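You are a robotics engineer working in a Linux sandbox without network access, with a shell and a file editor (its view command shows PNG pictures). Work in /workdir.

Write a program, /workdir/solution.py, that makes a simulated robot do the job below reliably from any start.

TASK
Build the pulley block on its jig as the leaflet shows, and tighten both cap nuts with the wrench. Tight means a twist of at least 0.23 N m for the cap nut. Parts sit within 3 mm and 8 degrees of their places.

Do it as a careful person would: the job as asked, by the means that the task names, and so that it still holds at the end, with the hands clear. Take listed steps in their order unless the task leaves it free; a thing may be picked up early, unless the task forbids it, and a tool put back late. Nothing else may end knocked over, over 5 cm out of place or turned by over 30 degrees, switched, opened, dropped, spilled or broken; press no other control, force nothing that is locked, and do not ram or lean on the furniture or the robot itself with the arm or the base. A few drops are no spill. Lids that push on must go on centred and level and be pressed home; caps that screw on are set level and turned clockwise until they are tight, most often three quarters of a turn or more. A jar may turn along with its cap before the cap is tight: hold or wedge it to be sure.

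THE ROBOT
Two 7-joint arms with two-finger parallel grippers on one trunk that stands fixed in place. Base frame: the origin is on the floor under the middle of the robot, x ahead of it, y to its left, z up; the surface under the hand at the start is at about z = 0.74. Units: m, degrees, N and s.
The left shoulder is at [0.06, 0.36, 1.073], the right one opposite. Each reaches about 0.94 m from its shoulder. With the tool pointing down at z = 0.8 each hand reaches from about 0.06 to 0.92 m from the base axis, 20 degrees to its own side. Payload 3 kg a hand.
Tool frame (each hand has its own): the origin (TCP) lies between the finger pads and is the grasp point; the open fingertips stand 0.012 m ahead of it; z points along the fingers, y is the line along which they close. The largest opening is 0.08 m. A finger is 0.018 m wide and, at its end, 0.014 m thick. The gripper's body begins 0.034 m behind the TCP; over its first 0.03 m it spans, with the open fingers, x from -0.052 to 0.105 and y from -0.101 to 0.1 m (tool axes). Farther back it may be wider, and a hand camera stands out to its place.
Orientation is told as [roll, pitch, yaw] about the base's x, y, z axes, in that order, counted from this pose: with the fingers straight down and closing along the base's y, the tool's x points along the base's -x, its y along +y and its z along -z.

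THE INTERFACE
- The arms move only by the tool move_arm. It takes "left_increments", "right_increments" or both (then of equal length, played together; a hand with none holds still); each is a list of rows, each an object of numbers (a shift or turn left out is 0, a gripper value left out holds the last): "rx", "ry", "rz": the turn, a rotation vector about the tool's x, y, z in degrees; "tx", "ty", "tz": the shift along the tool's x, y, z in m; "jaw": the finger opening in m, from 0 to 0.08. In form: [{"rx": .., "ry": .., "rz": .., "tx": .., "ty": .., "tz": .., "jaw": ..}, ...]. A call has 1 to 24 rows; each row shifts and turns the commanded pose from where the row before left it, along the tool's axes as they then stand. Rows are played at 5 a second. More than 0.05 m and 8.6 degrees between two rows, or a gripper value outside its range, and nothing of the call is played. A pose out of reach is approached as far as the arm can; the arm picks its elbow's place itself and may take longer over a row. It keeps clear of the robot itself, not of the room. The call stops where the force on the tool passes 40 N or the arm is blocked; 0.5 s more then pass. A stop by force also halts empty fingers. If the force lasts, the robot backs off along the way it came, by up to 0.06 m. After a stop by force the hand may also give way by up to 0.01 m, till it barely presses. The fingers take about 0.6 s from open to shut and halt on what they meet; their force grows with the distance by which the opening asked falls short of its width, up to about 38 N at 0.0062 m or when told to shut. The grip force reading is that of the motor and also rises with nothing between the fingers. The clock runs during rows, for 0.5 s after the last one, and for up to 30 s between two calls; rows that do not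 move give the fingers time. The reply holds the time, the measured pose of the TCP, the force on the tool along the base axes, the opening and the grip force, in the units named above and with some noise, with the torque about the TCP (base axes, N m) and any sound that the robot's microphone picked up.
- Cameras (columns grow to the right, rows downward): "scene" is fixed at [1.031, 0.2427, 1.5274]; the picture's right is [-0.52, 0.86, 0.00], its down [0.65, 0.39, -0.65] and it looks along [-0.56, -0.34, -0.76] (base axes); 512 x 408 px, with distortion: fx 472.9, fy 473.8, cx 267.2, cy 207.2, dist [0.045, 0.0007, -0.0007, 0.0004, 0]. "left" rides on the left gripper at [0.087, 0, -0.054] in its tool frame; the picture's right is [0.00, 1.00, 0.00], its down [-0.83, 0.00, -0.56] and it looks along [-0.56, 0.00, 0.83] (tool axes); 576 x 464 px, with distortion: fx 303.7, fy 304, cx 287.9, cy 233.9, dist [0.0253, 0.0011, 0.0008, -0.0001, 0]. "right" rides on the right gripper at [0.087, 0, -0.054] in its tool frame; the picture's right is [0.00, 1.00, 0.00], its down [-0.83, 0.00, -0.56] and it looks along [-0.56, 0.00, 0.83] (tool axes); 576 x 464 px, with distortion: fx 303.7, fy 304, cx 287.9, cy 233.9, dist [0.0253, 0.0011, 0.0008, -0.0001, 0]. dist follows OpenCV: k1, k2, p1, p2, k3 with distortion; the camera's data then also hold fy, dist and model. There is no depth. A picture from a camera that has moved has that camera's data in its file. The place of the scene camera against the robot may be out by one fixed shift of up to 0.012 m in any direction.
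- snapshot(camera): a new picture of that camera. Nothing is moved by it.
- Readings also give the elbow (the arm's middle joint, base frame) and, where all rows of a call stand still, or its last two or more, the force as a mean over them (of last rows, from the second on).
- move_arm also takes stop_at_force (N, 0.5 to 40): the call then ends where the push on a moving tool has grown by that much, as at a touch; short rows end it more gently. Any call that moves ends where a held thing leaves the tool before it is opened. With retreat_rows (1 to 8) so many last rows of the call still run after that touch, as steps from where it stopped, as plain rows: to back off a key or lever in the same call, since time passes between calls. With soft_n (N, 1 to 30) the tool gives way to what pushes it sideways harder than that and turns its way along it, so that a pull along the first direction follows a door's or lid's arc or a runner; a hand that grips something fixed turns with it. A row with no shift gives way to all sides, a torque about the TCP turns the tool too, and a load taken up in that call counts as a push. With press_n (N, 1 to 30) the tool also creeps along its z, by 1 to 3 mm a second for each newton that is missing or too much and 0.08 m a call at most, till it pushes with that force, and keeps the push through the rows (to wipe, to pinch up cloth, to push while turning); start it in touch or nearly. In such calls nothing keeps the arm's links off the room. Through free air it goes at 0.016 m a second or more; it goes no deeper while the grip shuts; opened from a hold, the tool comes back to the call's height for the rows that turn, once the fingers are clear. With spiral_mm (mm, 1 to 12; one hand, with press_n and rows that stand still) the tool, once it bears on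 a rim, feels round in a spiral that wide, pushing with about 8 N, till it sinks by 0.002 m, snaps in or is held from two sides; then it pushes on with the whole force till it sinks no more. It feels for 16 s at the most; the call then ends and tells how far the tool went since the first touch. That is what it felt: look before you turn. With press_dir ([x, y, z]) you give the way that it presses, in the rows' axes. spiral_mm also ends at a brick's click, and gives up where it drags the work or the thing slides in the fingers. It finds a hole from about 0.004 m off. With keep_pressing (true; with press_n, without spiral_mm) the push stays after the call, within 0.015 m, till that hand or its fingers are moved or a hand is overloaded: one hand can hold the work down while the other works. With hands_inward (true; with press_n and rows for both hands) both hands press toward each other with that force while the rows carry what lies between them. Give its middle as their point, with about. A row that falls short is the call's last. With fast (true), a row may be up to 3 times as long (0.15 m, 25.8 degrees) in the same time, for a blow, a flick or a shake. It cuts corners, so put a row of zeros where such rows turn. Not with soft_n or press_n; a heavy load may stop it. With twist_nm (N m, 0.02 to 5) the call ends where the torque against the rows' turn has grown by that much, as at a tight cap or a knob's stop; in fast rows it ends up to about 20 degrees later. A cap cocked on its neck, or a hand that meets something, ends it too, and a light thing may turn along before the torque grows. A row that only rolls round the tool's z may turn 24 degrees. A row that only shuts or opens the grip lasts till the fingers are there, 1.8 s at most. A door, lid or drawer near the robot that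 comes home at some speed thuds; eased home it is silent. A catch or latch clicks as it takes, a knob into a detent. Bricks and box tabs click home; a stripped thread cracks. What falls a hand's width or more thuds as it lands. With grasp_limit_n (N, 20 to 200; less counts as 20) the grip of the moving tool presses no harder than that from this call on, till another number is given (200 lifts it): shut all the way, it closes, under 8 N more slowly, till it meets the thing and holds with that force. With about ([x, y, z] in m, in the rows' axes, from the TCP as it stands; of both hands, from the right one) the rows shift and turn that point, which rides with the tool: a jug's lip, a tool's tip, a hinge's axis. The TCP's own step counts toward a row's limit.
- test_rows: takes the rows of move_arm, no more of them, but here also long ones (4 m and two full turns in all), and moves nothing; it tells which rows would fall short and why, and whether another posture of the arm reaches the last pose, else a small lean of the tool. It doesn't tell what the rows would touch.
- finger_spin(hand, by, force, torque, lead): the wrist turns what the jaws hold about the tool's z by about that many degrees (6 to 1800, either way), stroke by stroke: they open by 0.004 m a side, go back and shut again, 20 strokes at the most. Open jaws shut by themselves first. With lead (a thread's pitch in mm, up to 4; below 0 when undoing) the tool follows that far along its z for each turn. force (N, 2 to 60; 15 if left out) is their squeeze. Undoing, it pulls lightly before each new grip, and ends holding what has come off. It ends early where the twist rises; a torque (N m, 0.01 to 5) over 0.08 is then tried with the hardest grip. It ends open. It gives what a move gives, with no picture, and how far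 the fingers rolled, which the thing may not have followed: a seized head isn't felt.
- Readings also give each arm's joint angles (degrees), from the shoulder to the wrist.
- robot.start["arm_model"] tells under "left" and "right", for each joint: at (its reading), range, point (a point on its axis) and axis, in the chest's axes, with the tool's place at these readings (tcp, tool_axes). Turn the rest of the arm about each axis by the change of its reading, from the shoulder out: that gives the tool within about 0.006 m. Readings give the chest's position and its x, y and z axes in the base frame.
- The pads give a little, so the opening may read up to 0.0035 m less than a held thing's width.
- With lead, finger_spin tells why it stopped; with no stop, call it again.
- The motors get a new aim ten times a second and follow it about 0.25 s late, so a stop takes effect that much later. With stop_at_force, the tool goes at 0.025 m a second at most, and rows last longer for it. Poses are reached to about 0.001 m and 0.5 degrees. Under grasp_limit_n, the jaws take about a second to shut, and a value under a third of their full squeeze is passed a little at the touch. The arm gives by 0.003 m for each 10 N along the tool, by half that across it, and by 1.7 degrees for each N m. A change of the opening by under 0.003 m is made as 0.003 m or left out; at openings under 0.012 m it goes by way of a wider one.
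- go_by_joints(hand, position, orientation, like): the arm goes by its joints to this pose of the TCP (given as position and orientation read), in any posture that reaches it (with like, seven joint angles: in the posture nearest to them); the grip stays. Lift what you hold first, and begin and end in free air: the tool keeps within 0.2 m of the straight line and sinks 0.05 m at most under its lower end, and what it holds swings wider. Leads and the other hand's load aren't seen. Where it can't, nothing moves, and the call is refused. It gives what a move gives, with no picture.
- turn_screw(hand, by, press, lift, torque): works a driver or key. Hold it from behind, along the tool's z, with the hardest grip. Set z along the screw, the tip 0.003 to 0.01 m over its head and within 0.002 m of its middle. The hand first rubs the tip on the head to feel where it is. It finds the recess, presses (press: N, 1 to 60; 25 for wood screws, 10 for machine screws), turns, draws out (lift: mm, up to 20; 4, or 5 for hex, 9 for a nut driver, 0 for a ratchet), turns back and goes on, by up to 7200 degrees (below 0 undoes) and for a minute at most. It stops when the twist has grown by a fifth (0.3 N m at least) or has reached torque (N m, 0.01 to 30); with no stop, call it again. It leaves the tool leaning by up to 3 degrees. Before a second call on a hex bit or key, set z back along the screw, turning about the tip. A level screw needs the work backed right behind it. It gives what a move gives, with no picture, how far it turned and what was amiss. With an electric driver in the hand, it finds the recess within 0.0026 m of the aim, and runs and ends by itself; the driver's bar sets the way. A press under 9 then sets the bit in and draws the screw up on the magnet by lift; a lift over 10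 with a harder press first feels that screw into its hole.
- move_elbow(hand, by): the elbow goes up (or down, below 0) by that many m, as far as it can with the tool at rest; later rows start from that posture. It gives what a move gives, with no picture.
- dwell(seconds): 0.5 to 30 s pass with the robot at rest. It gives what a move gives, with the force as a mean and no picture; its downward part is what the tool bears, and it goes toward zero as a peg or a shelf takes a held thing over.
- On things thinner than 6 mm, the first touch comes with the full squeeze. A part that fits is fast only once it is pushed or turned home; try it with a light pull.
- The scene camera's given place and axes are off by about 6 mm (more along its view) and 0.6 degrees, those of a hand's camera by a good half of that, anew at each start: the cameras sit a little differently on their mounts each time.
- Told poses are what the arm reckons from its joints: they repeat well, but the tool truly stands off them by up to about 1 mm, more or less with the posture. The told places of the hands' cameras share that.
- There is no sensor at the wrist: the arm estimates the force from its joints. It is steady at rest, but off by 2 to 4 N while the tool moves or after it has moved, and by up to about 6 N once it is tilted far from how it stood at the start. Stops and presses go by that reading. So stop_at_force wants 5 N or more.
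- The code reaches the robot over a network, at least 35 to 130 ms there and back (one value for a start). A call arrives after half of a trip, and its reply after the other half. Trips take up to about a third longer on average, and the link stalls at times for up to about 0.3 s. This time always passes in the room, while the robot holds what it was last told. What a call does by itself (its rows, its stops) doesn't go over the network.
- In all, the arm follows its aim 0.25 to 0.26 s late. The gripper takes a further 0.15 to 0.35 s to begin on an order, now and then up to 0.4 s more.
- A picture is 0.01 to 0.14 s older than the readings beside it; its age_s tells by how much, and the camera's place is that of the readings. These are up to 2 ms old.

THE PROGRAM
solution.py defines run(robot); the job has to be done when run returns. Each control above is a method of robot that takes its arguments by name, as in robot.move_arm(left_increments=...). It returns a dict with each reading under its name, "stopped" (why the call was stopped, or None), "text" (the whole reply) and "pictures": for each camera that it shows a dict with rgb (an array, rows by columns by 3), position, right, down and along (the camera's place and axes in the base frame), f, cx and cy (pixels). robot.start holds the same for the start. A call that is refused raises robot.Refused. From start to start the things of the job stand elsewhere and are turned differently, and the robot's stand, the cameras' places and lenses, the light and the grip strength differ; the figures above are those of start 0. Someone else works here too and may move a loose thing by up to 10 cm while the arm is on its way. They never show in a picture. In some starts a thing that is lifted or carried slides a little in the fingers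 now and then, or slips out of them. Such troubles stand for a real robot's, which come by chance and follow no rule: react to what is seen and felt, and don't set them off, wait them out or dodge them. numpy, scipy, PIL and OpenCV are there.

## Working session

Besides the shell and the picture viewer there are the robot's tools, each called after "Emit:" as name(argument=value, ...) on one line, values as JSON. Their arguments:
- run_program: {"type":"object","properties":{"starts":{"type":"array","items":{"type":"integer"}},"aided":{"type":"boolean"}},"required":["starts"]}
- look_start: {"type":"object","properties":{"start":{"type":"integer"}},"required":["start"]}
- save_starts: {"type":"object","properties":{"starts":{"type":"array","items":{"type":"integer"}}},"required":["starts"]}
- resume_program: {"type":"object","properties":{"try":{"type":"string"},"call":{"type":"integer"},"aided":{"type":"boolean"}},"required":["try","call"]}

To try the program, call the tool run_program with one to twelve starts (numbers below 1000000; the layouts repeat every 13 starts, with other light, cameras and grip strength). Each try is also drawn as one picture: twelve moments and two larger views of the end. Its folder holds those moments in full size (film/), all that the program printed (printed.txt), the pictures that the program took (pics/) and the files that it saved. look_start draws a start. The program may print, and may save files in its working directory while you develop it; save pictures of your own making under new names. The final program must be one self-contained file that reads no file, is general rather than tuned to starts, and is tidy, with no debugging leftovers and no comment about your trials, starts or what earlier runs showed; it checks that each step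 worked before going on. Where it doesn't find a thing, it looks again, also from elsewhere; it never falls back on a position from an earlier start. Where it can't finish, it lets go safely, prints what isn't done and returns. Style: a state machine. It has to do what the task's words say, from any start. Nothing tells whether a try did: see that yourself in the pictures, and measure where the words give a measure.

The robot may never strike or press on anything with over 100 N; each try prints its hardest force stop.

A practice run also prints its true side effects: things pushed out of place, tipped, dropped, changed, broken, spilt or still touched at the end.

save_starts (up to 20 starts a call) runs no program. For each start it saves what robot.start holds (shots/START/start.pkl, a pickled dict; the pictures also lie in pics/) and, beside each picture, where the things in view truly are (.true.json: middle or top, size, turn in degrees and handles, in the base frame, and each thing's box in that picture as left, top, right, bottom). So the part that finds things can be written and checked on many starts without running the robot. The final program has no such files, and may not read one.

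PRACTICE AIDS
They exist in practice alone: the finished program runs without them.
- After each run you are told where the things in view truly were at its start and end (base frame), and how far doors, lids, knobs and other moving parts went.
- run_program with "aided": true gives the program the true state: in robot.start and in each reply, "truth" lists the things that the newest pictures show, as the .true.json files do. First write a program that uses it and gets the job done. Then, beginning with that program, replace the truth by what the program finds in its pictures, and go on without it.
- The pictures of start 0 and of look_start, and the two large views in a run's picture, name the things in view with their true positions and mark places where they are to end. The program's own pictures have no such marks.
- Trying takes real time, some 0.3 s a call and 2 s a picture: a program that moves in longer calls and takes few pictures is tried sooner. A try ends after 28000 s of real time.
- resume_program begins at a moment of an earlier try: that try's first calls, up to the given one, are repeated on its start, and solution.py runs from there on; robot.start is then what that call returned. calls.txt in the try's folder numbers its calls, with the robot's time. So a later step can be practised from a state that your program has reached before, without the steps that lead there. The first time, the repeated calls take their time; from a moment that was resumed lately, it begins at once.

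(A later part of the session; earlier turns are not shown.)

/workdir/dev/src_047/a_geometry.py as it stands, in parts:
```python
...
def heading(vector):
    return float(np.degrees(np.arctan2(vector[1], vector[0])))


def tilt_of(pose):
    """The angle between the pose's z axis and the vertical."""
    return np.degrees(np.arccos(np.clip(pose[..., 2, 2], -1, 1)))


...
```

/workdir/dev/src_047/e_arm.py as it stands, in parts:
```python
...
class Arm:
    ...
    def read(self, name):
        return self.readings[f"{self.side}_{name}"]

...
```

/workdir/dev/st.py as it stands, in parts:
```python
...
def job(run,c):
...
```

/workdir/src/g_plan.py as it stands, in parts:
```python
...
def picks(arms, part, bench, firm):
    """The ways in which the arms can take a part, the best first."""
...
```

View /tmp/b.png

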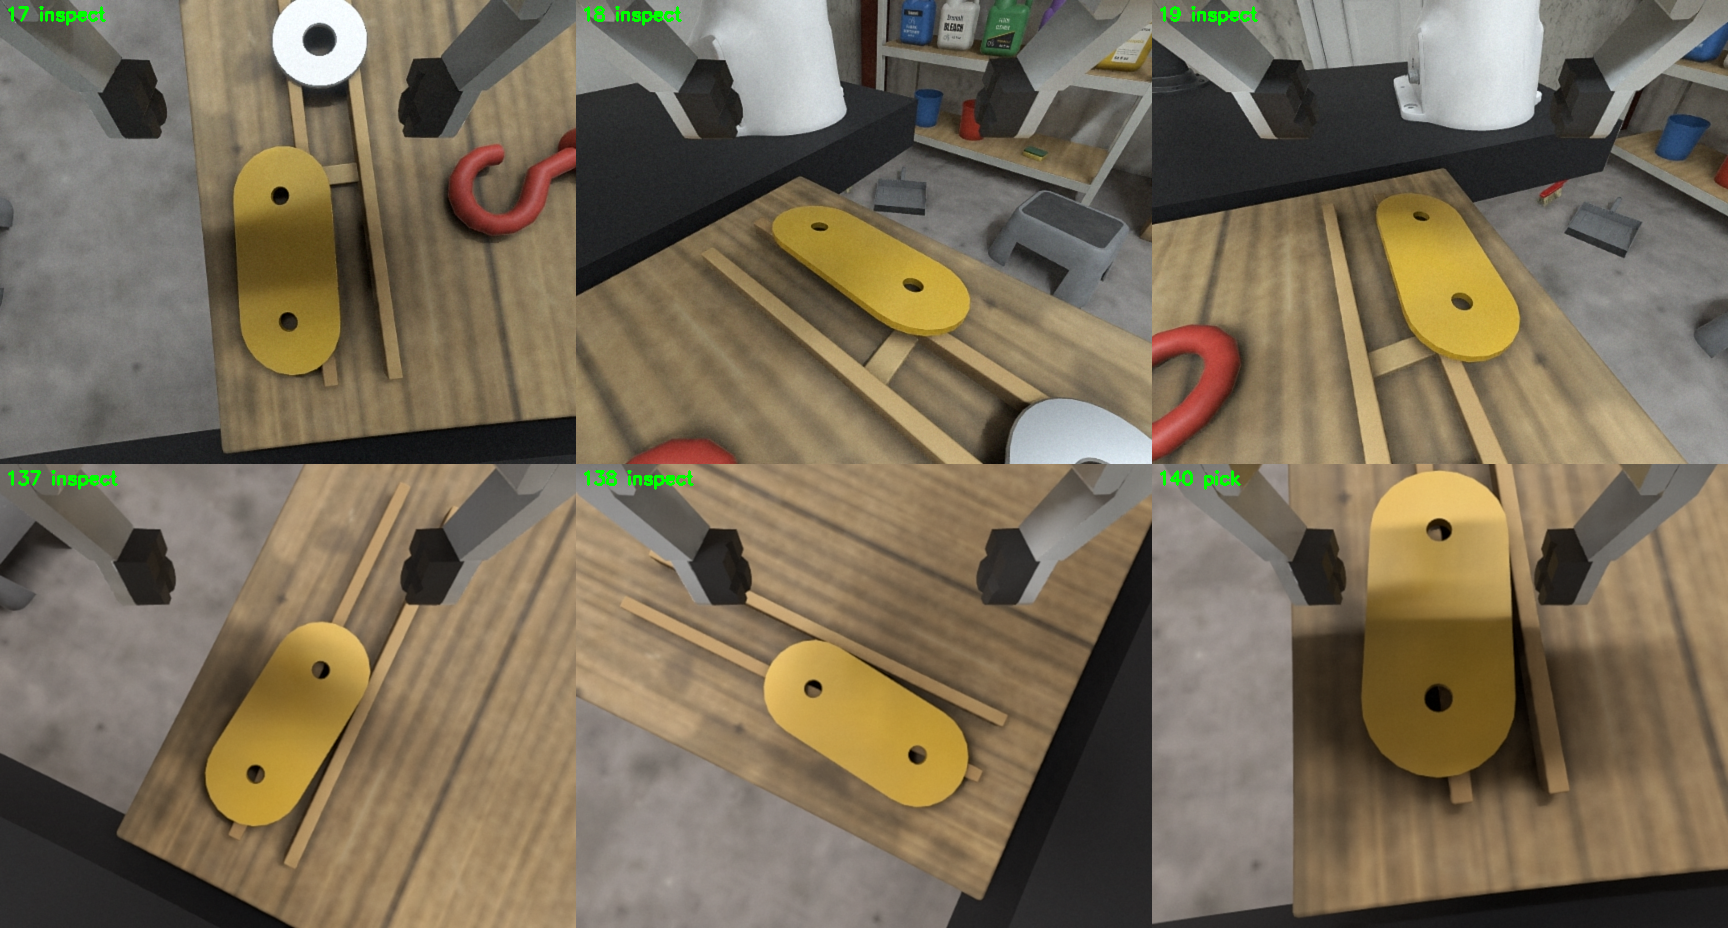

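```bash
cd /workdir && cat dev/lib.py dev/sub.py dev/mk.sh dev/res.py dev/x1.py; cat > /tmp/t.py <<'E'
exec(open('/workdir/dev/st.py').read())
def P6(T): return '(%.1f %.1f %.1f y%.1f t%.1f)' % (*(T[:3, 3] * 1000 - [0, 0, 740]), heading(T[:, 0]), tilt_of(T))
for c in (54,328,429):
    j=job('049_start51',c); p=[p for p in j.bench.loose if p.kind is plate][0]; print(c,P6(p.pose))
    for firm in (True,False):
        w=picks(j.arms,p,j.bench,firm); print(firm,len(w))
        for x in w[:8]: print('  ',x.arm.side,P6(x.tool),round(x.cost,1),x.firm)
E
python3 /tmp/t.py
```

```text
"""Loads the source parts for offline work."""
import glob, pickle, json, sys, time
for _f in sorted(glob.glob(__import__('os').environ.get('SRC','/workdir/src')+'/[a-y]_*.py')):
    exec(compile(open(_f).read(), _f, 'exec'))
def read_tool(rd,h):
    return pose_of(Rotation.from_euler('xyz',rd[h+'_orientation'],degrees=True).as_matrix()@np.diag([-1.,1,-1]), rd[h+'_position'])
def overlay(view, bodies, f=3, box=None, screens=None, pad=25):
    px=[visible_edges(view,s,p,view.fingers() if screens is None else screens)[1] for s,p in bodies]
    allp=np.vstack(px)
    if box is None:
        if not len(allp): return np.zeros((10,10,3),np.uint8)
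        lo=np.maximum(allp.min(0)-pad,0).astype(int); hi=np.minimum(allp.max(0)+pad,view.size).astype(int)
    else: lo,hi=np.array(box[:2]),np.array(box[2:])
    im=cv2.resize(view.rgb[lo[1]:hi[1],lo[0]:hi[0]].astype(np.uint8),None,fx=f,fy=f,interpolation=cv2.INTER_CUBIC)
    cols=[(0,255,0),(0,255,255),(255,0,255),(255,255,255),(60,120,255)]
    for k,p in enumerate(px):
        for q in p: cv2.circle(im,tuple(np.round(((q-lo+0.5)*f-0.5)*16).astype(int).tolist()),int(16*(1.0 if f>=2 else 0.6)),cols[k%5],-1,cv2.LINE_AA,4)
    return im[::-1,::-1]
def sheet(ims, path='/tmp/b.png', W=1700):
    rows=[];cur=[];w=0
    for im in ims:
        im=im[:,:W]
        if w+im.shape[1]>W: rows.append(cur);cur=[];w=0
        cur.append(im);w+=im.shape[1]
    rows.append(cur); out=[]
    for r in rows:
        h=max(i.shape[0] for i in r); o=np.zeros((h,W,3),np.uint8);x=0
        for i in r: o[:i.shape[0],x:x+i.shape[1]]=i; x+=i.shape[1]
        out.append(o)
    cv2.imwrite(path,np.vstack(out)[:,:,::-1])
NOMINAL = pose_of(np.column_stack([[0,1,0],[-0.82708,0,-0.56208],[-0.56208,0,0.82708]]), (0.0875,0,-0.054))
def load_run4(mount):
    import re
    V=[]
    for l in open('/workdir/runs/004_start0/printed.txt'):
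        m=re.match(r'v(\d+) \S+ (\[.*?\]) (\[.*?\])',l)
        if m:
            p=pickle.load(open('/workdir/runs/004_start0/v%02d.pkl'%int(m[1]),'rb'))['pic']
            tool=pose_of(told_camera(p)[:3,:3]@NOMINAL[:3,:3].T, eval(m[2]))
            V.append(View(p,tool@mount,tool,0.08))
    return V
np.set_printoptions(precision=4,suppress=True,linewidth=160)
def topdown(v,x0,x1,y0,y1,z,res=0.25e-3,T=EYE,grid=0.01):
    xs=np.arange(x0,x1,res); ys=np.arange(y1,y0,-res)
    P=np.stack([*np.meshgrid(xs,ys),np.full((len(ys),len(xs)),z)],-1)
    im=cv2.remap(v.rgb,v.project(apply(T,P)).astype(np.float32),None,cv2.INTER_CUBIC).clip(0,255).astype(np.uint8)
    if grid:
        for x in np.arange(np.ceil(x0/grid)*grid,x1,grid):
            for y in np.arange(np.ceil(y0/grid)*grid,y1,grid):
                c=(int(round((x-x0)/res)),int(round((y1-y)/res))); cv2.circle(im,c,1,(0,255,0),-1)
            cv2.putText(im,'%d'%round(x*1000),(int((x-x0)/res)-10,10),0,0.33,(0,255,255))
        for y in np.arange(np.ceil(y0/grid)*grid,y1,grid): cv2.putText(im,'%d'%round(y*1000),(0,int((y1-y)/res)+3),0,0.33,(0,255,255))
    return im
from scipy.optimize import least_squares
def fit_shape(build, p0, sig, V, spans=(6,4,3,2,2), verbose=True):
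    """build(p dict) -> (list of (shape,pose), mount or None)"""
    names=list(p0); x=np.array([p0[k] for k in names],float); x0=x.copy(); sg=np.array([sig.get(k,sig.get('*',1.0)) for k in names])
    def allpts(x):
        bodies,mount=build(dict(zip(names,x))); out=[]
        for v,eye in zip(V,eyes):
            cam=v.camera if mount is None else v.tool@mount
            for s,p in bodies:
                p=p(v) if callable(p) else p
                pts,ways=s.edges(apply(inverse(p),eye)); out.append((v,cam,s,p,pts,ways))
        return out
    for span in spans:
        bodies,mount=build(dict(zip(names,x)))
        if mount is not None:
            for v in V: v.camera=v.tool@mount
        eyes=[v.camera[:3,3].copy() for v in V]
        meas=[]
        for v,cam,s,p,pts,ways in allpts(x):
            P=apply(p,pts); px=v.project(P); runs=v.project(apply(p,pts+ways*MM))-px
            keep=v.inside(px)&(np.linalg.norm(runs,axis=1)>0.1)
            others=[(s2,p2(v) if callable(p2) else p2) for s2,p2 in bodies]
            keep[keep]=~hidden(P[keep],cam[:3,3],others+([] if callable(bodies[0][1]) else v.fingers()))
            if not keep.any(): meas.append((keep,np.zeros((0,2)),np.zeros(0),np.zeros(0))); continue
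            n=unit(runs[keep,::-1]*[1,-1]); off,cl=nearest_edges(v,px[keep],n,span)
            meas.append((keep,n,(px[keep]*n).sum(1)+off,cl))
        def res(x):
            r=[]
            for (v,cam,s,p,pts,ways),(k,n,a,c) in zip(allpts(x),meas):
                r.append((v.pixels(apply(inverse(cam)@p,pts[k]))*n).sum(1)-a if len(k)==len(pts) else np.full(len(a),np.nan))
            return np.concatenate(r)
        r=res(x); cl=np.concatenate([m[3] for m in meas]); J=[]
        for i in range(len(x)):
            e=np.zeros(len(x)); e[i]=1e-4
            d=(res(x+e)-r)/1e-4
            if not np.isfinite(d).all() or abs(d).max()>100: d=(r-res(x-e))/1e-4
            J.append(np.where(np.isfinite(d)&(abs(d)<100),d,0))
        J=np.array(J).T; st=np.zeros(len(x))
        for wd in (span,span/2,span/3,span/4):
            w=cl/(1+((r+J@st)/wd)**2)**2
            H=J.T*w@J+np.diag(1/sg**2)
            st=-np.linalg.solve(H,J.T@(w*r)+(x-x0)/sg**2)
        x=x+st
    if verbose: print({k:round(float(a),2) for k,a in zip(names,x)}, 'share %.2f'%np.mean(cl*np.exp(-.5*(r+J@st)**2)), 'rms %.2f'%np.sqrt((w*(r+J@st)**2).sum()/w.sum()))
    return dict(zip(names,x))
def load_view(f,mount=NOMINAL):
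    d=pickle.load(open(f,'rb')); p=d['pic']; h=d['hand']
    tool=pose_of(told_camera(p)[:3,:3]@NOMINAL[:3,:3].T, d['rd'][h+'_position'])
    return View(p,tool@mount,tool,d['rd'][h+'_width'])

def colour_image(v):
    c=v.colours; im=np.zeros_like(v.rgb)
    for k,col in (('wood',(60,40,0)),('grey',(90,90,160)),('pale',(255,255,255)),('dark',(0,200,255)),('yellow',(255,220,0)),('red',(255,0,0))):
        im=im*(1-c[k][...,None])+c[k][...,None]*np.array(col)
    return im.astype(np.uint8)

def load_v(f):
    d=pickle.load(open(f,'rb')); p=dict(d['pic']); p['rgb']=cv2.imdecode(p.pop('png'),1)
    v=View(p,d['camera'],d['tool'],d['opening'],d.get('wood')); v.tag=d['tag']; v.truth=d['truth']; v.picture=p; return v
def survey_dir(s): return glob.glob('/workdir/runs/01[23]_start%d'%s)[0]
def load_survey(s):
    d=survey_dir(s); V=[load_v(f) for f in sorted(glob.glob(d+'/v*.pkl'))]
    st=pickle.load(open(d+'/state.pkl','rb')) if s!=11 else dict(jig=shift(.7807,-.111,.74)@turn(z=-89.9),leaflet=shift(.902,-.186,.74)@turn(z=-85.8))
    return V,st
def truth_of(V):
    T={}
    for v in V:
        for t in v.truth or []: T[(t['name'],)+tuple(np.round(t['centre'],3))]=t
    return list(T.values())
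def P6(T):
    return '(%.1f %.1f %.1f y%.1f t%.1f)' % (*(T[:3, 3] * 1000 - [0, 0, 740]), heading(T[:, 0]), tilt_of(T))
def sub(path, old, new):
    path='/workdir/src/'+{'a':'a_geometry','b':'b_shapes','c':'c_vision','d':'d_finding','e':'e_arm','f':'f_bench','g':'g_plan','h':'h_job'}[path]+'.py'
    s=open(path).read(); assert s.count(old)==1,(path,old,s.count(old)); open(path,'w').write(s.replace(old,new))
def between(path, start, end, new):
    p='/workdir/src/'+{'a':'a_geometry','b':'b_shapes','c':'c_vision','d':'d_finding','e':'e_arm','f':'f_bench','g':'g_plan','h':'h_job'}[path]+'.py'
    s=open(p).read(); assert s.count(start)==1,(start,s.count(start)); i=s.index(start); j=s.index(end,i) if end else len(s); open(p,'w').write(s[:i]+new+s[j:])
#!/bin/bash
cd /workdir; cat src/[a-z]_*.py dev/hook.py $1 > solution.py; python -m py_compile solution.py


import glob as _glob
_KN = {k.name: k for k in KINDS}
def restore(robot, run, c, v=None):
    """A Job as it was at the CHOOSE at call c; with v, holding what view v holds."""
    d = _glob.glob('/workdir/runs/%s*' % run)[0]; s = _pk.load(open(d + '/c%04d.pkl' % c, 'rb'))
    st = robot.start
    if 'arm_model' not in st: st['arm_model'] = _pk.load(open('/workdir/shots/0/start.pkl', 'rb'))['arm_model']
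    j = Job(_Robot(robot)); _job[0] = j
    b = j.bench = Bench(s['jig'], s['leaflet']); b.fixed = s['ground']; b.top, b.ground, b.rails = s['top'], s['ground'], s['light']
    b.bare=b.top&(cv2.blur(b.rails,(3,3))<0.3); b.loose = [Part(_KN[n], p) for n, p in s['parts']]; b.mounted = [Part(_KN[n], p) for n, p in s['mounted']]
    for a, (side, mount, jig) in zip(j.arms, s['arms']):
        a.mount, a.jig = mount, jig
        if side == s['arm']: j.arm = a
    for a, w in zip(j.arms, s.get('woods', [])): a.wood = w
    for p, f in zip(b.loose, s.get('fallen', [])): p.fallen = f
    b.fixed = s.get('fixed', b.fixed)
    j.steps = list(STEPS[len(STEPS) - s['steps']:]); j.nuts = {k: b.mounted[i] for k, i in s['nuts'].items()}; j.wrench_home = s['home']; j.surveys = 1
    if v is not None:
        w = _pk.load(open(d + '/v%03d.pkl' % v, 'rb')); kind = _KN[w['part'][0]]
        j.arm = min(j.arms, key=lambda a: -np.linalg.norm(a.tool[:3, 3] - a.home[:3, 3])); b.move_jig(j.arm.jig)
        j.part = min((p for p in b.loose if p.kind is kind), key=lambda p: apart(p.pose, w['part'][1])); b.loose.remove(j.part); j.part.pose = w['part'][1]
        j.hold = w['hold']; j.way = Pick(j.arm, j.part.pose @ j.hold, kind.grips[0], True, 0)
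        if kind is wrench and j.wrench_home is None: j.wrench_home = j.part.pose
    return j
def run(robot):
    j = restore(robot, '039_start55', 379)
    j.steps = j.steps[:1]; j.missing = lambda: []
    j.state=State.CHOOSE; j.run()
54 (288.5 219.7 5.0 y-2.8 t9.1)
True 0
False 0
328 (292.8 207.6 7.7 y167.9 t11.4)
True 4
   left (294.6 207.6 14.6 y-12.7 t157.5) 6.7 True
   left (294.6 207.6 14.6 y167.3 t157.5) 6.7 True
   left (295.2 207.4 14.9 y-12.7 t150.0) 6.9 True
   left (295.2 207.4 14.9 y167.3 t150.0) 6.9 True
False 26
   right (314.2 203.4 13.5 y-12.7 t180.0) 4.2 False
   right (314.2 203.4 13.5 y167.3 t180.0) 4.2 False
   right (314.9 203.2 14.6 y-12.7 t172.5) 4.8 False
   right (314.9 203.2 14.6 y167.3 t172.5) 4.8 False
   right (315.0 203.7 18.6 y-13.5 t170.4) 5.0 False
   right (315.0 203.7 18.6 y166.5 t170.4) 5.0 False
   right (315.5 203.1 15.4 y-12.7 t165.0) 5.1 False
   right (315.5 203.1 15.4 y167.3 t165.0) 5.1 False
429 (290.1 204.1 8.7 y174.1 t0.5)
True 5
   left (293.2 203.8 16.5 y174.1 t142.5) 3.1 True
   left (292.6 203.9 16.4 y-5.9 t150.0) 3.4 True
   left (292.6 203.9 16.4 y174.1 t150.0) 3.4 True
   left (292.0 203.9 16.0 y-5.9 t157.5) 3.5 True
   left (292.0 203.9 16.0 y174.1 t157.5) 3.5 True
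False 73
   right (312.0 201.8 15.4 y-5.9 t180.0) 1.8 False
   right (312.0 201.8 15.4 y174.1 t180.0) 1.8 False
   right (312.7 201.8 15.3 y-5.9 t172.5) 2.2 False
   right (312.7 201.8 15.3 y174.1 t172.5) 2.2 False
   right (313.3 201.7 15.4 y-5.9 t165.0) 2.6 False
   right (313.3 201.7 15.4 y174.1 t165.0) 2.6 False
   right (312.0 201.3 18.5 y-5.9 t174.0) 2.6 False
   right (312.0 201.3 18.5 y174.1 t174.0) 2.6 False
```

```bash
cd /workdir && grep -n "^def \|^class " src/c_vision.py src/d_finding.py; sed -n '/^def refine/,/^def sightings/p' src/d_finding.py | head -60; sed -n '/^def find_on_stud/,/^def find_through/p' src/d_finding.py; sed -n '/^def best_fit/,/^class /p' src/c_vision.py; tail -12 runs/049_start44/log.txt | cut -c1-200; ls runs/049_start44/c*.pkl | tail -4; tail -3 runs/049_start44/calls.txt | cut -c1-200
```

```text
src/c_vision.py:10:class View:
src/c_vision.py:90:def wood_hue(views):
src/c_vision.py:98:def ramp(values, zero, one):
src/c_vision.py:102:def sample(image, pixels):
src/c_vision.py:109:def hidden(points, eye, bodies, depth=0.3 * MM):
src/c_vision.py:118:def visible_edges(view, shape, pose, screens=()):
src/c_vision.py:131:def scan(view, shape, poses, screens=()):
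src/c_vision.py:147:def nearest_edges(view, pixels, normals, span):
src/c_vision.py:164:def fit(arrange, spread, spans=(6, 4, 3, 2, 2)):
src/c_vision.py:204:def locate(views, shape, pose, search, spread, axes=np.eye(3), screens=(), liking=0.0, pivot=None):
src/d_finding.py:12:def round_kernel(across):
src/d_finding.py:16:def value_at(grid, points, cell=MOSAIC_CELL):
src/d_finding.py:23:def depth_in(mask):
src/d_finding.py:28:def in_frame(frame, grid):
src/d_finding.py:34:class Mosaic:
src/d_finding.py:115:def footprint(shape, rest):
src/d_finding.py:125:def level_search(reach, angle):
src/d_finding.py:129:def about_middle(shape, pose, yaw):
src/d_finding.py:135:def labels_in_front(views, jig):
src/d_finding.py:147:def find_jig(views):
src/d_finding.py:159:def find_leaflet(mosaic, jig):
src/d_finding.py:170:def calibrate(views, jig):
src/d_finding.py:198:def find_table(mosaic, jig):
src/d_finding.py:214:def refine(views, kind, pose, screens, reach, angle):
src/d_finding.py:223:def colouring(views, kind, pose, screens):
src/d_finding.py:235:def best_fit(views, kind, pose, screens, reach):
src/d_finding.py:245:def sightings(mosaic, kind, allowed, count, least):
src/d_finding.py:268:def find_parts(mosaic, kinds, allowed):
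src/d_finding.py:285:def strange_heights(mosaic, allowed, unknown=False):
src/d_finding.py:300:def leaflet_heights(leaflet, margin, mosaic=None):
src/d_finding.py:312:def board_heights(jig):
src/d_finding.py:318:def find_in_hand(view, kind, hold, screens=()):
src/d_finding.py:337:def find_pivoted(view, kind, hold, screens):
src/d_finding.py:346:def find_on_stud(views, kind, seat, screens):
src/d_finding.py:354:def find_through_ring(view, pose, wrench_pose):
src/d_finding.py:369:def new_edges(view, known):
src/d_finding.py:383:class Likeness:
src/d_finding.py:426:def find_fallen(views, kind, place, scatter, known, ground):
def refine(views, kind, pose, screens, reach, angle):
    """Fits a part that rests near this pose. Returns its pose and the share of its edges found."""
    turns = 0 if kind.period == 0 and tilt_of(pose) < 45 else 1
    pose, share = locate(views, kind.shape, pose, level_search(reach, angle * turns),
                         [3 * MM, 3 * MM, *kind.play, 4 * turns],
                         turn(z=heading(pose[:, 0]))[:3, :3], screens)
    return shift(z=max(TABLE - apply(pose, kind.shape.hull)[:, 2].min(), 0)) @ pose, share


def colouring(views, kind, pose, screens):
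    """How much of a part's outline its colour fills, and how much wood is around it, at best."""
    shares = [(0.0, 0.0)]
    for view in views:
        free = ~view.silhouette([*screens, *view.fingers()])
        inner, near, far = (view.silhouette([(kind.shape, pose)], grow) for grow in (0, 3, 7))
        if (inner & free).any() and (far & ~near & free).any():
            shares.append((view.colours[kind.colour][inner & free].mean(),
                           view.colours["wood"][far & ~near & free].mean()))
    return np.max(shares, axis=0)


def best_fit(views, kind, pose, screens, reach):
    """Like refine(), for a part of which only the outline is known so far."""
    yaws = range(0, 360, 30) if kind is nut else (0, 180) if kind is wrench else (0,)
    starts = [shift(z=rise) @ about_middle(kind.shape, pose, yaw)
              for yaw in yaws for rise in (0, *kind.rises)]
    angle = 15 if kind.reach < SMALL else 5
    return max((refine(views, kind, start, screens, reach, angle) for start in starts),
               key=lambda entry: entry[1])


def sightings(mosaic, kind, allowed, count, least):
def find_on_stud(views, kind, seat, screens):
    """A part that sits on its stud at or above its seat: its pose, and the share of edges found."""
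    half = max(TABLE + STUD_TOP - seat[2, 3], 0) / 2
    turns = {0: 0, 60: 30, 180: 0, 360: 12}[kind.period]
    return locate(views, kind.shape, shift(z=half) @ seat, [0, 0, half + 2 * MM, 0, 0, turns],
                  [0.7 * MM, 0.7 * MM, 2 * MM, 1.5, 1.5, 3 * bool(kind.period)], screens=screens)


def find_through_ring(view, pose, wrench_pose):
   fallen v266 ('(650.6 -229.3 5.8 y17.8 t3.7)', 'true[-1, -1, -1] y18.0 t179')
   plan ('right', '(757.4 -195.4 12.0 y17.8 t180.0)', np.float64(5.0), False) 
PICK wrench call 916 t2541 v267
   refine v267 [0.94 0.9  0.33] [-0.55 -0.29  0.19] sh 0.58 true[-2, -2, -1] y18.0 t179
   feel short 1.2 (757.6 -195.6 12.7 y17.8 t179.6) [ 0.  -4.2  5.4]
   hand v268 [ 0.43 -4.52  0.07] mid [-0.62  0.09  1.04] sh 0.5 w 17.6 true[1, -2, 0] y17.0 t179
PUT_BACK wrench call 926 t2571 v269
   hand v269 [ 0.13  1.03 -0.11] mid [ 0.1  -0.12  1.37] sh 0.45 w 17.6 true[-2, 2, 0] y178.0 t168
   feel short 0.97 (364.9 -188.3 26.1 y179.1 t170.4) [-1.2 -3.1  3.1]
INSPECT wrench call 933 t2589 v270
   seen v272 [('(475.1 -191.8 14.9 y178.4 t1.2)', 'true[1, 1, -1] y179.0 t178')]
FINISH wrench call 939 t2602 v273
runs/049_start44/c0722.pkl
runs/049_start44/c0757.pkl
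runs/049_start44/c0818.pkl
runs/049_start44/c0901.pkl
939 2602.2 s snapshot
940 2616.1 s move_arm
941 2617.0 s move_arm
```

```bash
cd /workdir && sed -n 128,225p src/c_vision.py; sed -n 365,445p src/d_finding.py; cat dev/hk.py; python3 dev/hk.py '049_start44'
```

```text
    return points[keep], pixels[keep], unit(runs[keep, ::-1] * [1, -1])


def scan(view, shape, poses, screens=()):
    """How well the shape's edges lie on the picture's, at each of some similar poses."""
    points, _, normals = visible_edges(view, shape, poses[len(poses) // 2], screens)
    if len(points) < 8:
        return np.zeros(len(poses))
    skip = len(points) // 120 + 1
    points, (x, y) = np.float32(points[::skip]), np.float32(normals[::skip].T)
    scores = []
    for some in np.array_split(np.float32(inverse(view.camera) @ poses), len(poses) // 3000 + 1):
        xx, xy, yy = np.moveaxis(sample(view.contrast, view.pixels(apply(some, points))), -1, 0)
        across = np.maximum(xx * x * x + 2 * xy * x * y + yy * y * y, 0)
        excess = np.maximum(np.sqrt(across) - np.sqrt(np.maximum(xx + yy - across, 0)), 0)
        scores.append(np.mean(excess / (excess + 2 * view.grain), axis=1))
    return np.concatenate(scores)


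def nearest_edges(view, pixels, normals, span):
    """For each pixel: how far along its normal the picture has an edge, and how clear that is."""
    steps = np.arange(-span - 1.5, span + 1.6, 0.5)
    lines = pixels[:, None] + normals[:, None] * steps[:, None]
    beside = normals[:, None, ::-1] * [1.2, -1.2]
    colours = sum(sample(view.smooth, lines + k * beside) for k in (-1, 0, 1)) / 3
    change = np.linalg.norm(colours[:, 2:] - colours[:, :-2], axis=-1)
    before, middle, after = change[:, :-2], change[:, 1:-1], change[:, 2:]
    clear = middle ** 2 / (middle ** 2 + (3 * view.grain) ** 2)
    merit = np.sqrt(middle) * clear * np.exp(-0.5 * (steps[2:-2] / (0.6 * span)) ** 2)
    merit *= (middle >= before) & (middle >= after)
    best = np.arange(len(pixels)), merit.argmax(1)
    bend = np.maximum(2 * middle[best] - before[best] - after[best], 1e-6)
    offsets = steps[2:-2][best[1]] + np.clip(0.25 * (after[best] - before[best]) / bend, -0.5, 0.5)
    return offsets, clear[best] * (merit[best] > 0)


def fit(arrange, spread, spans=(6, 4, 3, 2, 2)):
    """Finds the parameters with which shapes lie on the edges of pictures.

    arrange(parameters) lists (view, camera, shape, pose, screens); spread tells how far each
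    parameter may be from zero. Returns the parameters and the share of edges that were found.
    """
    spread = np.asarray(spread, float)
    free = np.flatnonzero(spread)
    values, share = np.zeros(len(spread)), 0.0
    for span in spans:
        found = []
        for view, camera, shape, pose, screens in arrange(values):
            view.camera = camera
            points, pixels, normals = visible_edges(view, shape, pose, screens)
            offsets, clear = (nearest_edges(view, pixels, normals, span) if len(points)
                              else np.zeros((2, 0)))
            found.append((points, normals, np.sum(pixels * normals, 1) + offsets, clear))
        clear = np.concatenate([entry[3] for entry in found])
        if len(clear) < 8:
            return values, 0.0

        def misses(trial):
            return np.concatenate([
                np.sum(view.pixels(apply(inverse(camera) @ pose, points)) * normals, 1) - aims
                for (view, camera, _, pose, _), (points, normals, aims, _)
                in zip(arrange(trial), found)])

        miss = misses(values)
        slopes = np.stack([(misses(values + 0.01 * row) - miss) / 0.01
                           for row in np.diag(spread)[free]], 1)
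        step = np.zeros(len(free))
        for width in (span, span / 2, span / 3, span / 3):
            weights = clear / (1 + ((miss + slopes @ step) / width) ** 2) ** 2
            step = -np.linalg.solve(slopes.T * weights @ slopes + np.eye(len(free)),
                                    slopes.T @ (weights * miss) + values[free] / spread[free])
        values[free] += step * spread[free]
        share = float(np.mean(clear * np.exp(-0.5 * (miss + slopes @ step) ** 2)))
    return values, share


def locate(views, shape, pose, search, spread, axes=np.eye(3), screens=(), liking=0.0, pivot=None):
    """Finds a shape near a pose: first on a grid that reaches as far as `search`, then finely.

    Both `search` and `spread` are a shift and a turn in these axes, about the pivot or else the
    shape's middle; `liking` favours the given pose. Returns the pose and the share of edges found.
    """
    middle = np.mean(shape.bounds, axis=0)
    frame = pose_of(axes, apply(pose, middle) if pivot is None else pivot)
    rest = inverse(frame) @ pose
    screens = [[*view.fingers(), *screens] for view in views]
    if np.any(search):
        gap = 2 * min(np.linalg.norm(view.camera[:3, 3] - frame[:3, 3]) / view.focal[0]
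                      for view in views)
        angle = min(np.degrees(1.3 * gap / np.linalg.norm(shape.hull - middle, axis=1).max()), 6)
        steps = grid_of(search, [gap] * 3 + [angle] * 3)
        poses = frame @ steps_as_poses(steps)
        scores = sum(scan(view, shape, poses @ rest, cover) for view, cover in zip(views, screens))
        scores = scores * (1 - liking * np.linalg.norm(steps / np.add(search, 1e-9), axis=1))
        frame = poses[np.argmax(scores)]
    step, share = fit(lambda step: [(view, view.camera, shape, nudged(frame, step) @ rest, cover)
                                    for view, cover in zip(views, screens)], spread, (4, 3, 2, 2))
    return nudged(frame, step) @ rest, share
ROUNDS = ((5, 3000, 8, 6), (5, 1500, 12, 5), (4, 700, 20, 4), (3, 300, 30, 3), (3, 150, 50, 3),
          (2, 80, 60, 2), (2, 40, 100, 1.5), (1, 20, 100, 1), (1, 1, 1, 0))


def new_edges(view, known):
    """For each pixel the doubled direction of its edge, except where a known body has an edge."""
    xx, xy, yy = np.moveaxis(view.contrast, -1, 0)
    field = np.dstack([yy - xx, -2 * xy])
    field /= np.linalg.norm(field, axis=-1, keepdims=True) + (4 * view.grain) ** 2
    field[view.silhouette(view.fingers())] = 0
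    for body in known:
        _, pixels, normals = visible_edges(view, *body, [other for other in known if other is not body])
        along = normals[:, ::-1] * [3, -3]
        strokes = np.rint(np.stack([pixels - along, pixels + along], 1)).astype(np.int32)
        cv2.polylines(field, strokes, False, (0, 0), 3)
    return field


class Likeness:
    """Tells for many poses at once how much the views look as if a part lay there."""

    SIDES = unit(CHANCE.normal(size=(300, 3)))

    def __init__(self, views, kind, known, ground):
        self.views, self.kind = views, kind
        self.relief, self.support = Relief(ground, known), Relief(ground.clip(max=RAIL_HEIGHT), known)
        self.fields = [new_edges(view, known) for view in views]
        self.outlines = np.float32([self.outline(kind.centre + 0.2 * side) for side in self.SIDES])
        self.inner = np.float32(kind.shape.filling(24))
        areas = np.sqrt(np.sum(self.SIDES @ np.linalg.inv(np.cov(self.inner.T)) * self.SIDES, 1))
        self.trust = ramp(areas / areas.max(), 0.05, 0.4)   # seen edge on, a flat part fits any line

    def outline(self, eye, count=48):
        """Edge points that show from there, and for each a second one along its edge."""
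        points, ways = self.kind.shape.edges(eye)
        shown = np.flatnonzero(~hidden(points, eye, [(self.kind.shape, EYE)]))
        shown = shown[np.arange(count) * len(shown) // count]
        return points[shown], points[shown] + ways[shown] * MM

    def rate(self, poses, blur):
        points = apply(np.float32(poses), self.inner)
        edges = colour = weights = 0
        for view, field in zip(self.views, self.fields):
            seen = np.float32(inverse(view.camera) @ poses)
            inner = apply(seen, self.inner)
            sides = np.argmin(np.einsum("nji,nj->ni", seen[:, :3, :3], inner.mean(1)) @ self.SIDES.T, 1)
            first, second = (view.pixels(apply(seen, self.outlines[sides, k])) for k in (0, 1))
            x, y = np.moveaxis(unit(second - first), -1, 0)
            a, b = np.moveaxis(sample(cv2.GaussianBlur(field, (0, 0), blur), first), -1, 0)
            aligned = (a * (x * x - y * y) + 2 * b * x * y) * view.inside(first)
            pixels = view.pixels(inner)
            coloured = sample(view.colours[self.kind.colour], pixels) * view.inside(pixels)
            weight = 0.5 + self.relief.in_sight(points[:, ::4], view.camera[:3, 3]).mean(1) / 2
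            edges += self.trust[sides] * aligned.mean(1)
            colour += weight * coloured.mean(1)
            weights += weight
        lies_on_top = (np.mean(ramp(self.relief.under(points), 4 * MM, MM), 1)
                       * ramp(self.support.under(points).max(1), -14 * MM, -6 * MM))
        return edges * colour * lies_on_top / weights ** 2


def find_fallen(views, kind, place, scatter, known, ground):
    """A part that lies anyhow on the ground or on known bodies, about so far from a place. Or None."""
    count = 60000
    likeness, middle = Likeness(views, kind, known, ground), shift(*kind.centre)
    moves, yaws = np.zeros((2, count, 6))
    moves[:, :2] = CHANCE.normal(place[:2], scatter, (count, 2))
    moves[:, 3:5] = CHANCE.normal(0, CHANCE.choice([0, 10, 30], (count, 1)), (count, 2))
    yaws[:, 5] = CHANCE.uniform(0, 360, count)
    poses = steps_as_poses(moves) @ steps_as_poses(yaws) @ CHANCE.choice(kind.centred_rests, count)
    poses[:, 2, 3] += likeness.relief.lift(poses, CHANCE.choice(kind.shape.hull, 60))
    for blur, kept, variants, stray in ROUNDS:
        scores = np.concatenate([likeness.rate(some, blur)
                                 for some in np.array_split(poses, len(poses) // 5000 + 1)])
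        best = np.arange(0, len(poses), len(poses) // count) + scores.reshape(count, -1).argmax(1)
        poses, count = poses[best[np.argsort(-scores[best])[:kept]]].repeat(variants, 0), kept
        sizes = np.outer(np.arange(len(poses)) % variants / variants * stray * MM,
                         np.repeat([1, np.degrees(1 / kind.reach)], 3))
        poses = poses @ middle @ steps_as_poses(CHANCE.normal(0, sizes)) @ inverse(middle)
    pose, share = locate(views, kind.shape, poses[0], [0] * 6, [2 * MM] * 3 + [5] * 3, screens=known)
    return Part(kind, pose, fallen=True) if share + 2 * scores.max() > kind.share + 0.38 else None
import pickle,glob,sys
for run in sys.argv[1:]:
  for d in sorted(glob.glob('/workdir/runs/'+run)):
    last=None; out=[]
    for f in sorted(glob.glob(d+'/v*.pkl')):
        try: w=pickle.load(open(f,'rb'))
        except Exception: continue
        t=[t for t in w['truth'] or [] if 'hook' in t['name'] and t['centre'][2]>0.77]
        if t and w['mounted'] and len(w['mounted'])>=6 and t[0]['yaw']!=last: last=t[0]['yaw']; out.append('%s/%s/%s:%d'%(f[-7:-4],w['tag'],w['part'] and w['part'][0][-5:],last))
    print(d[-11:],*out)
049_start44 084/check/hook:-179 121/search/None:-174 130/mount/plate:-171
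```

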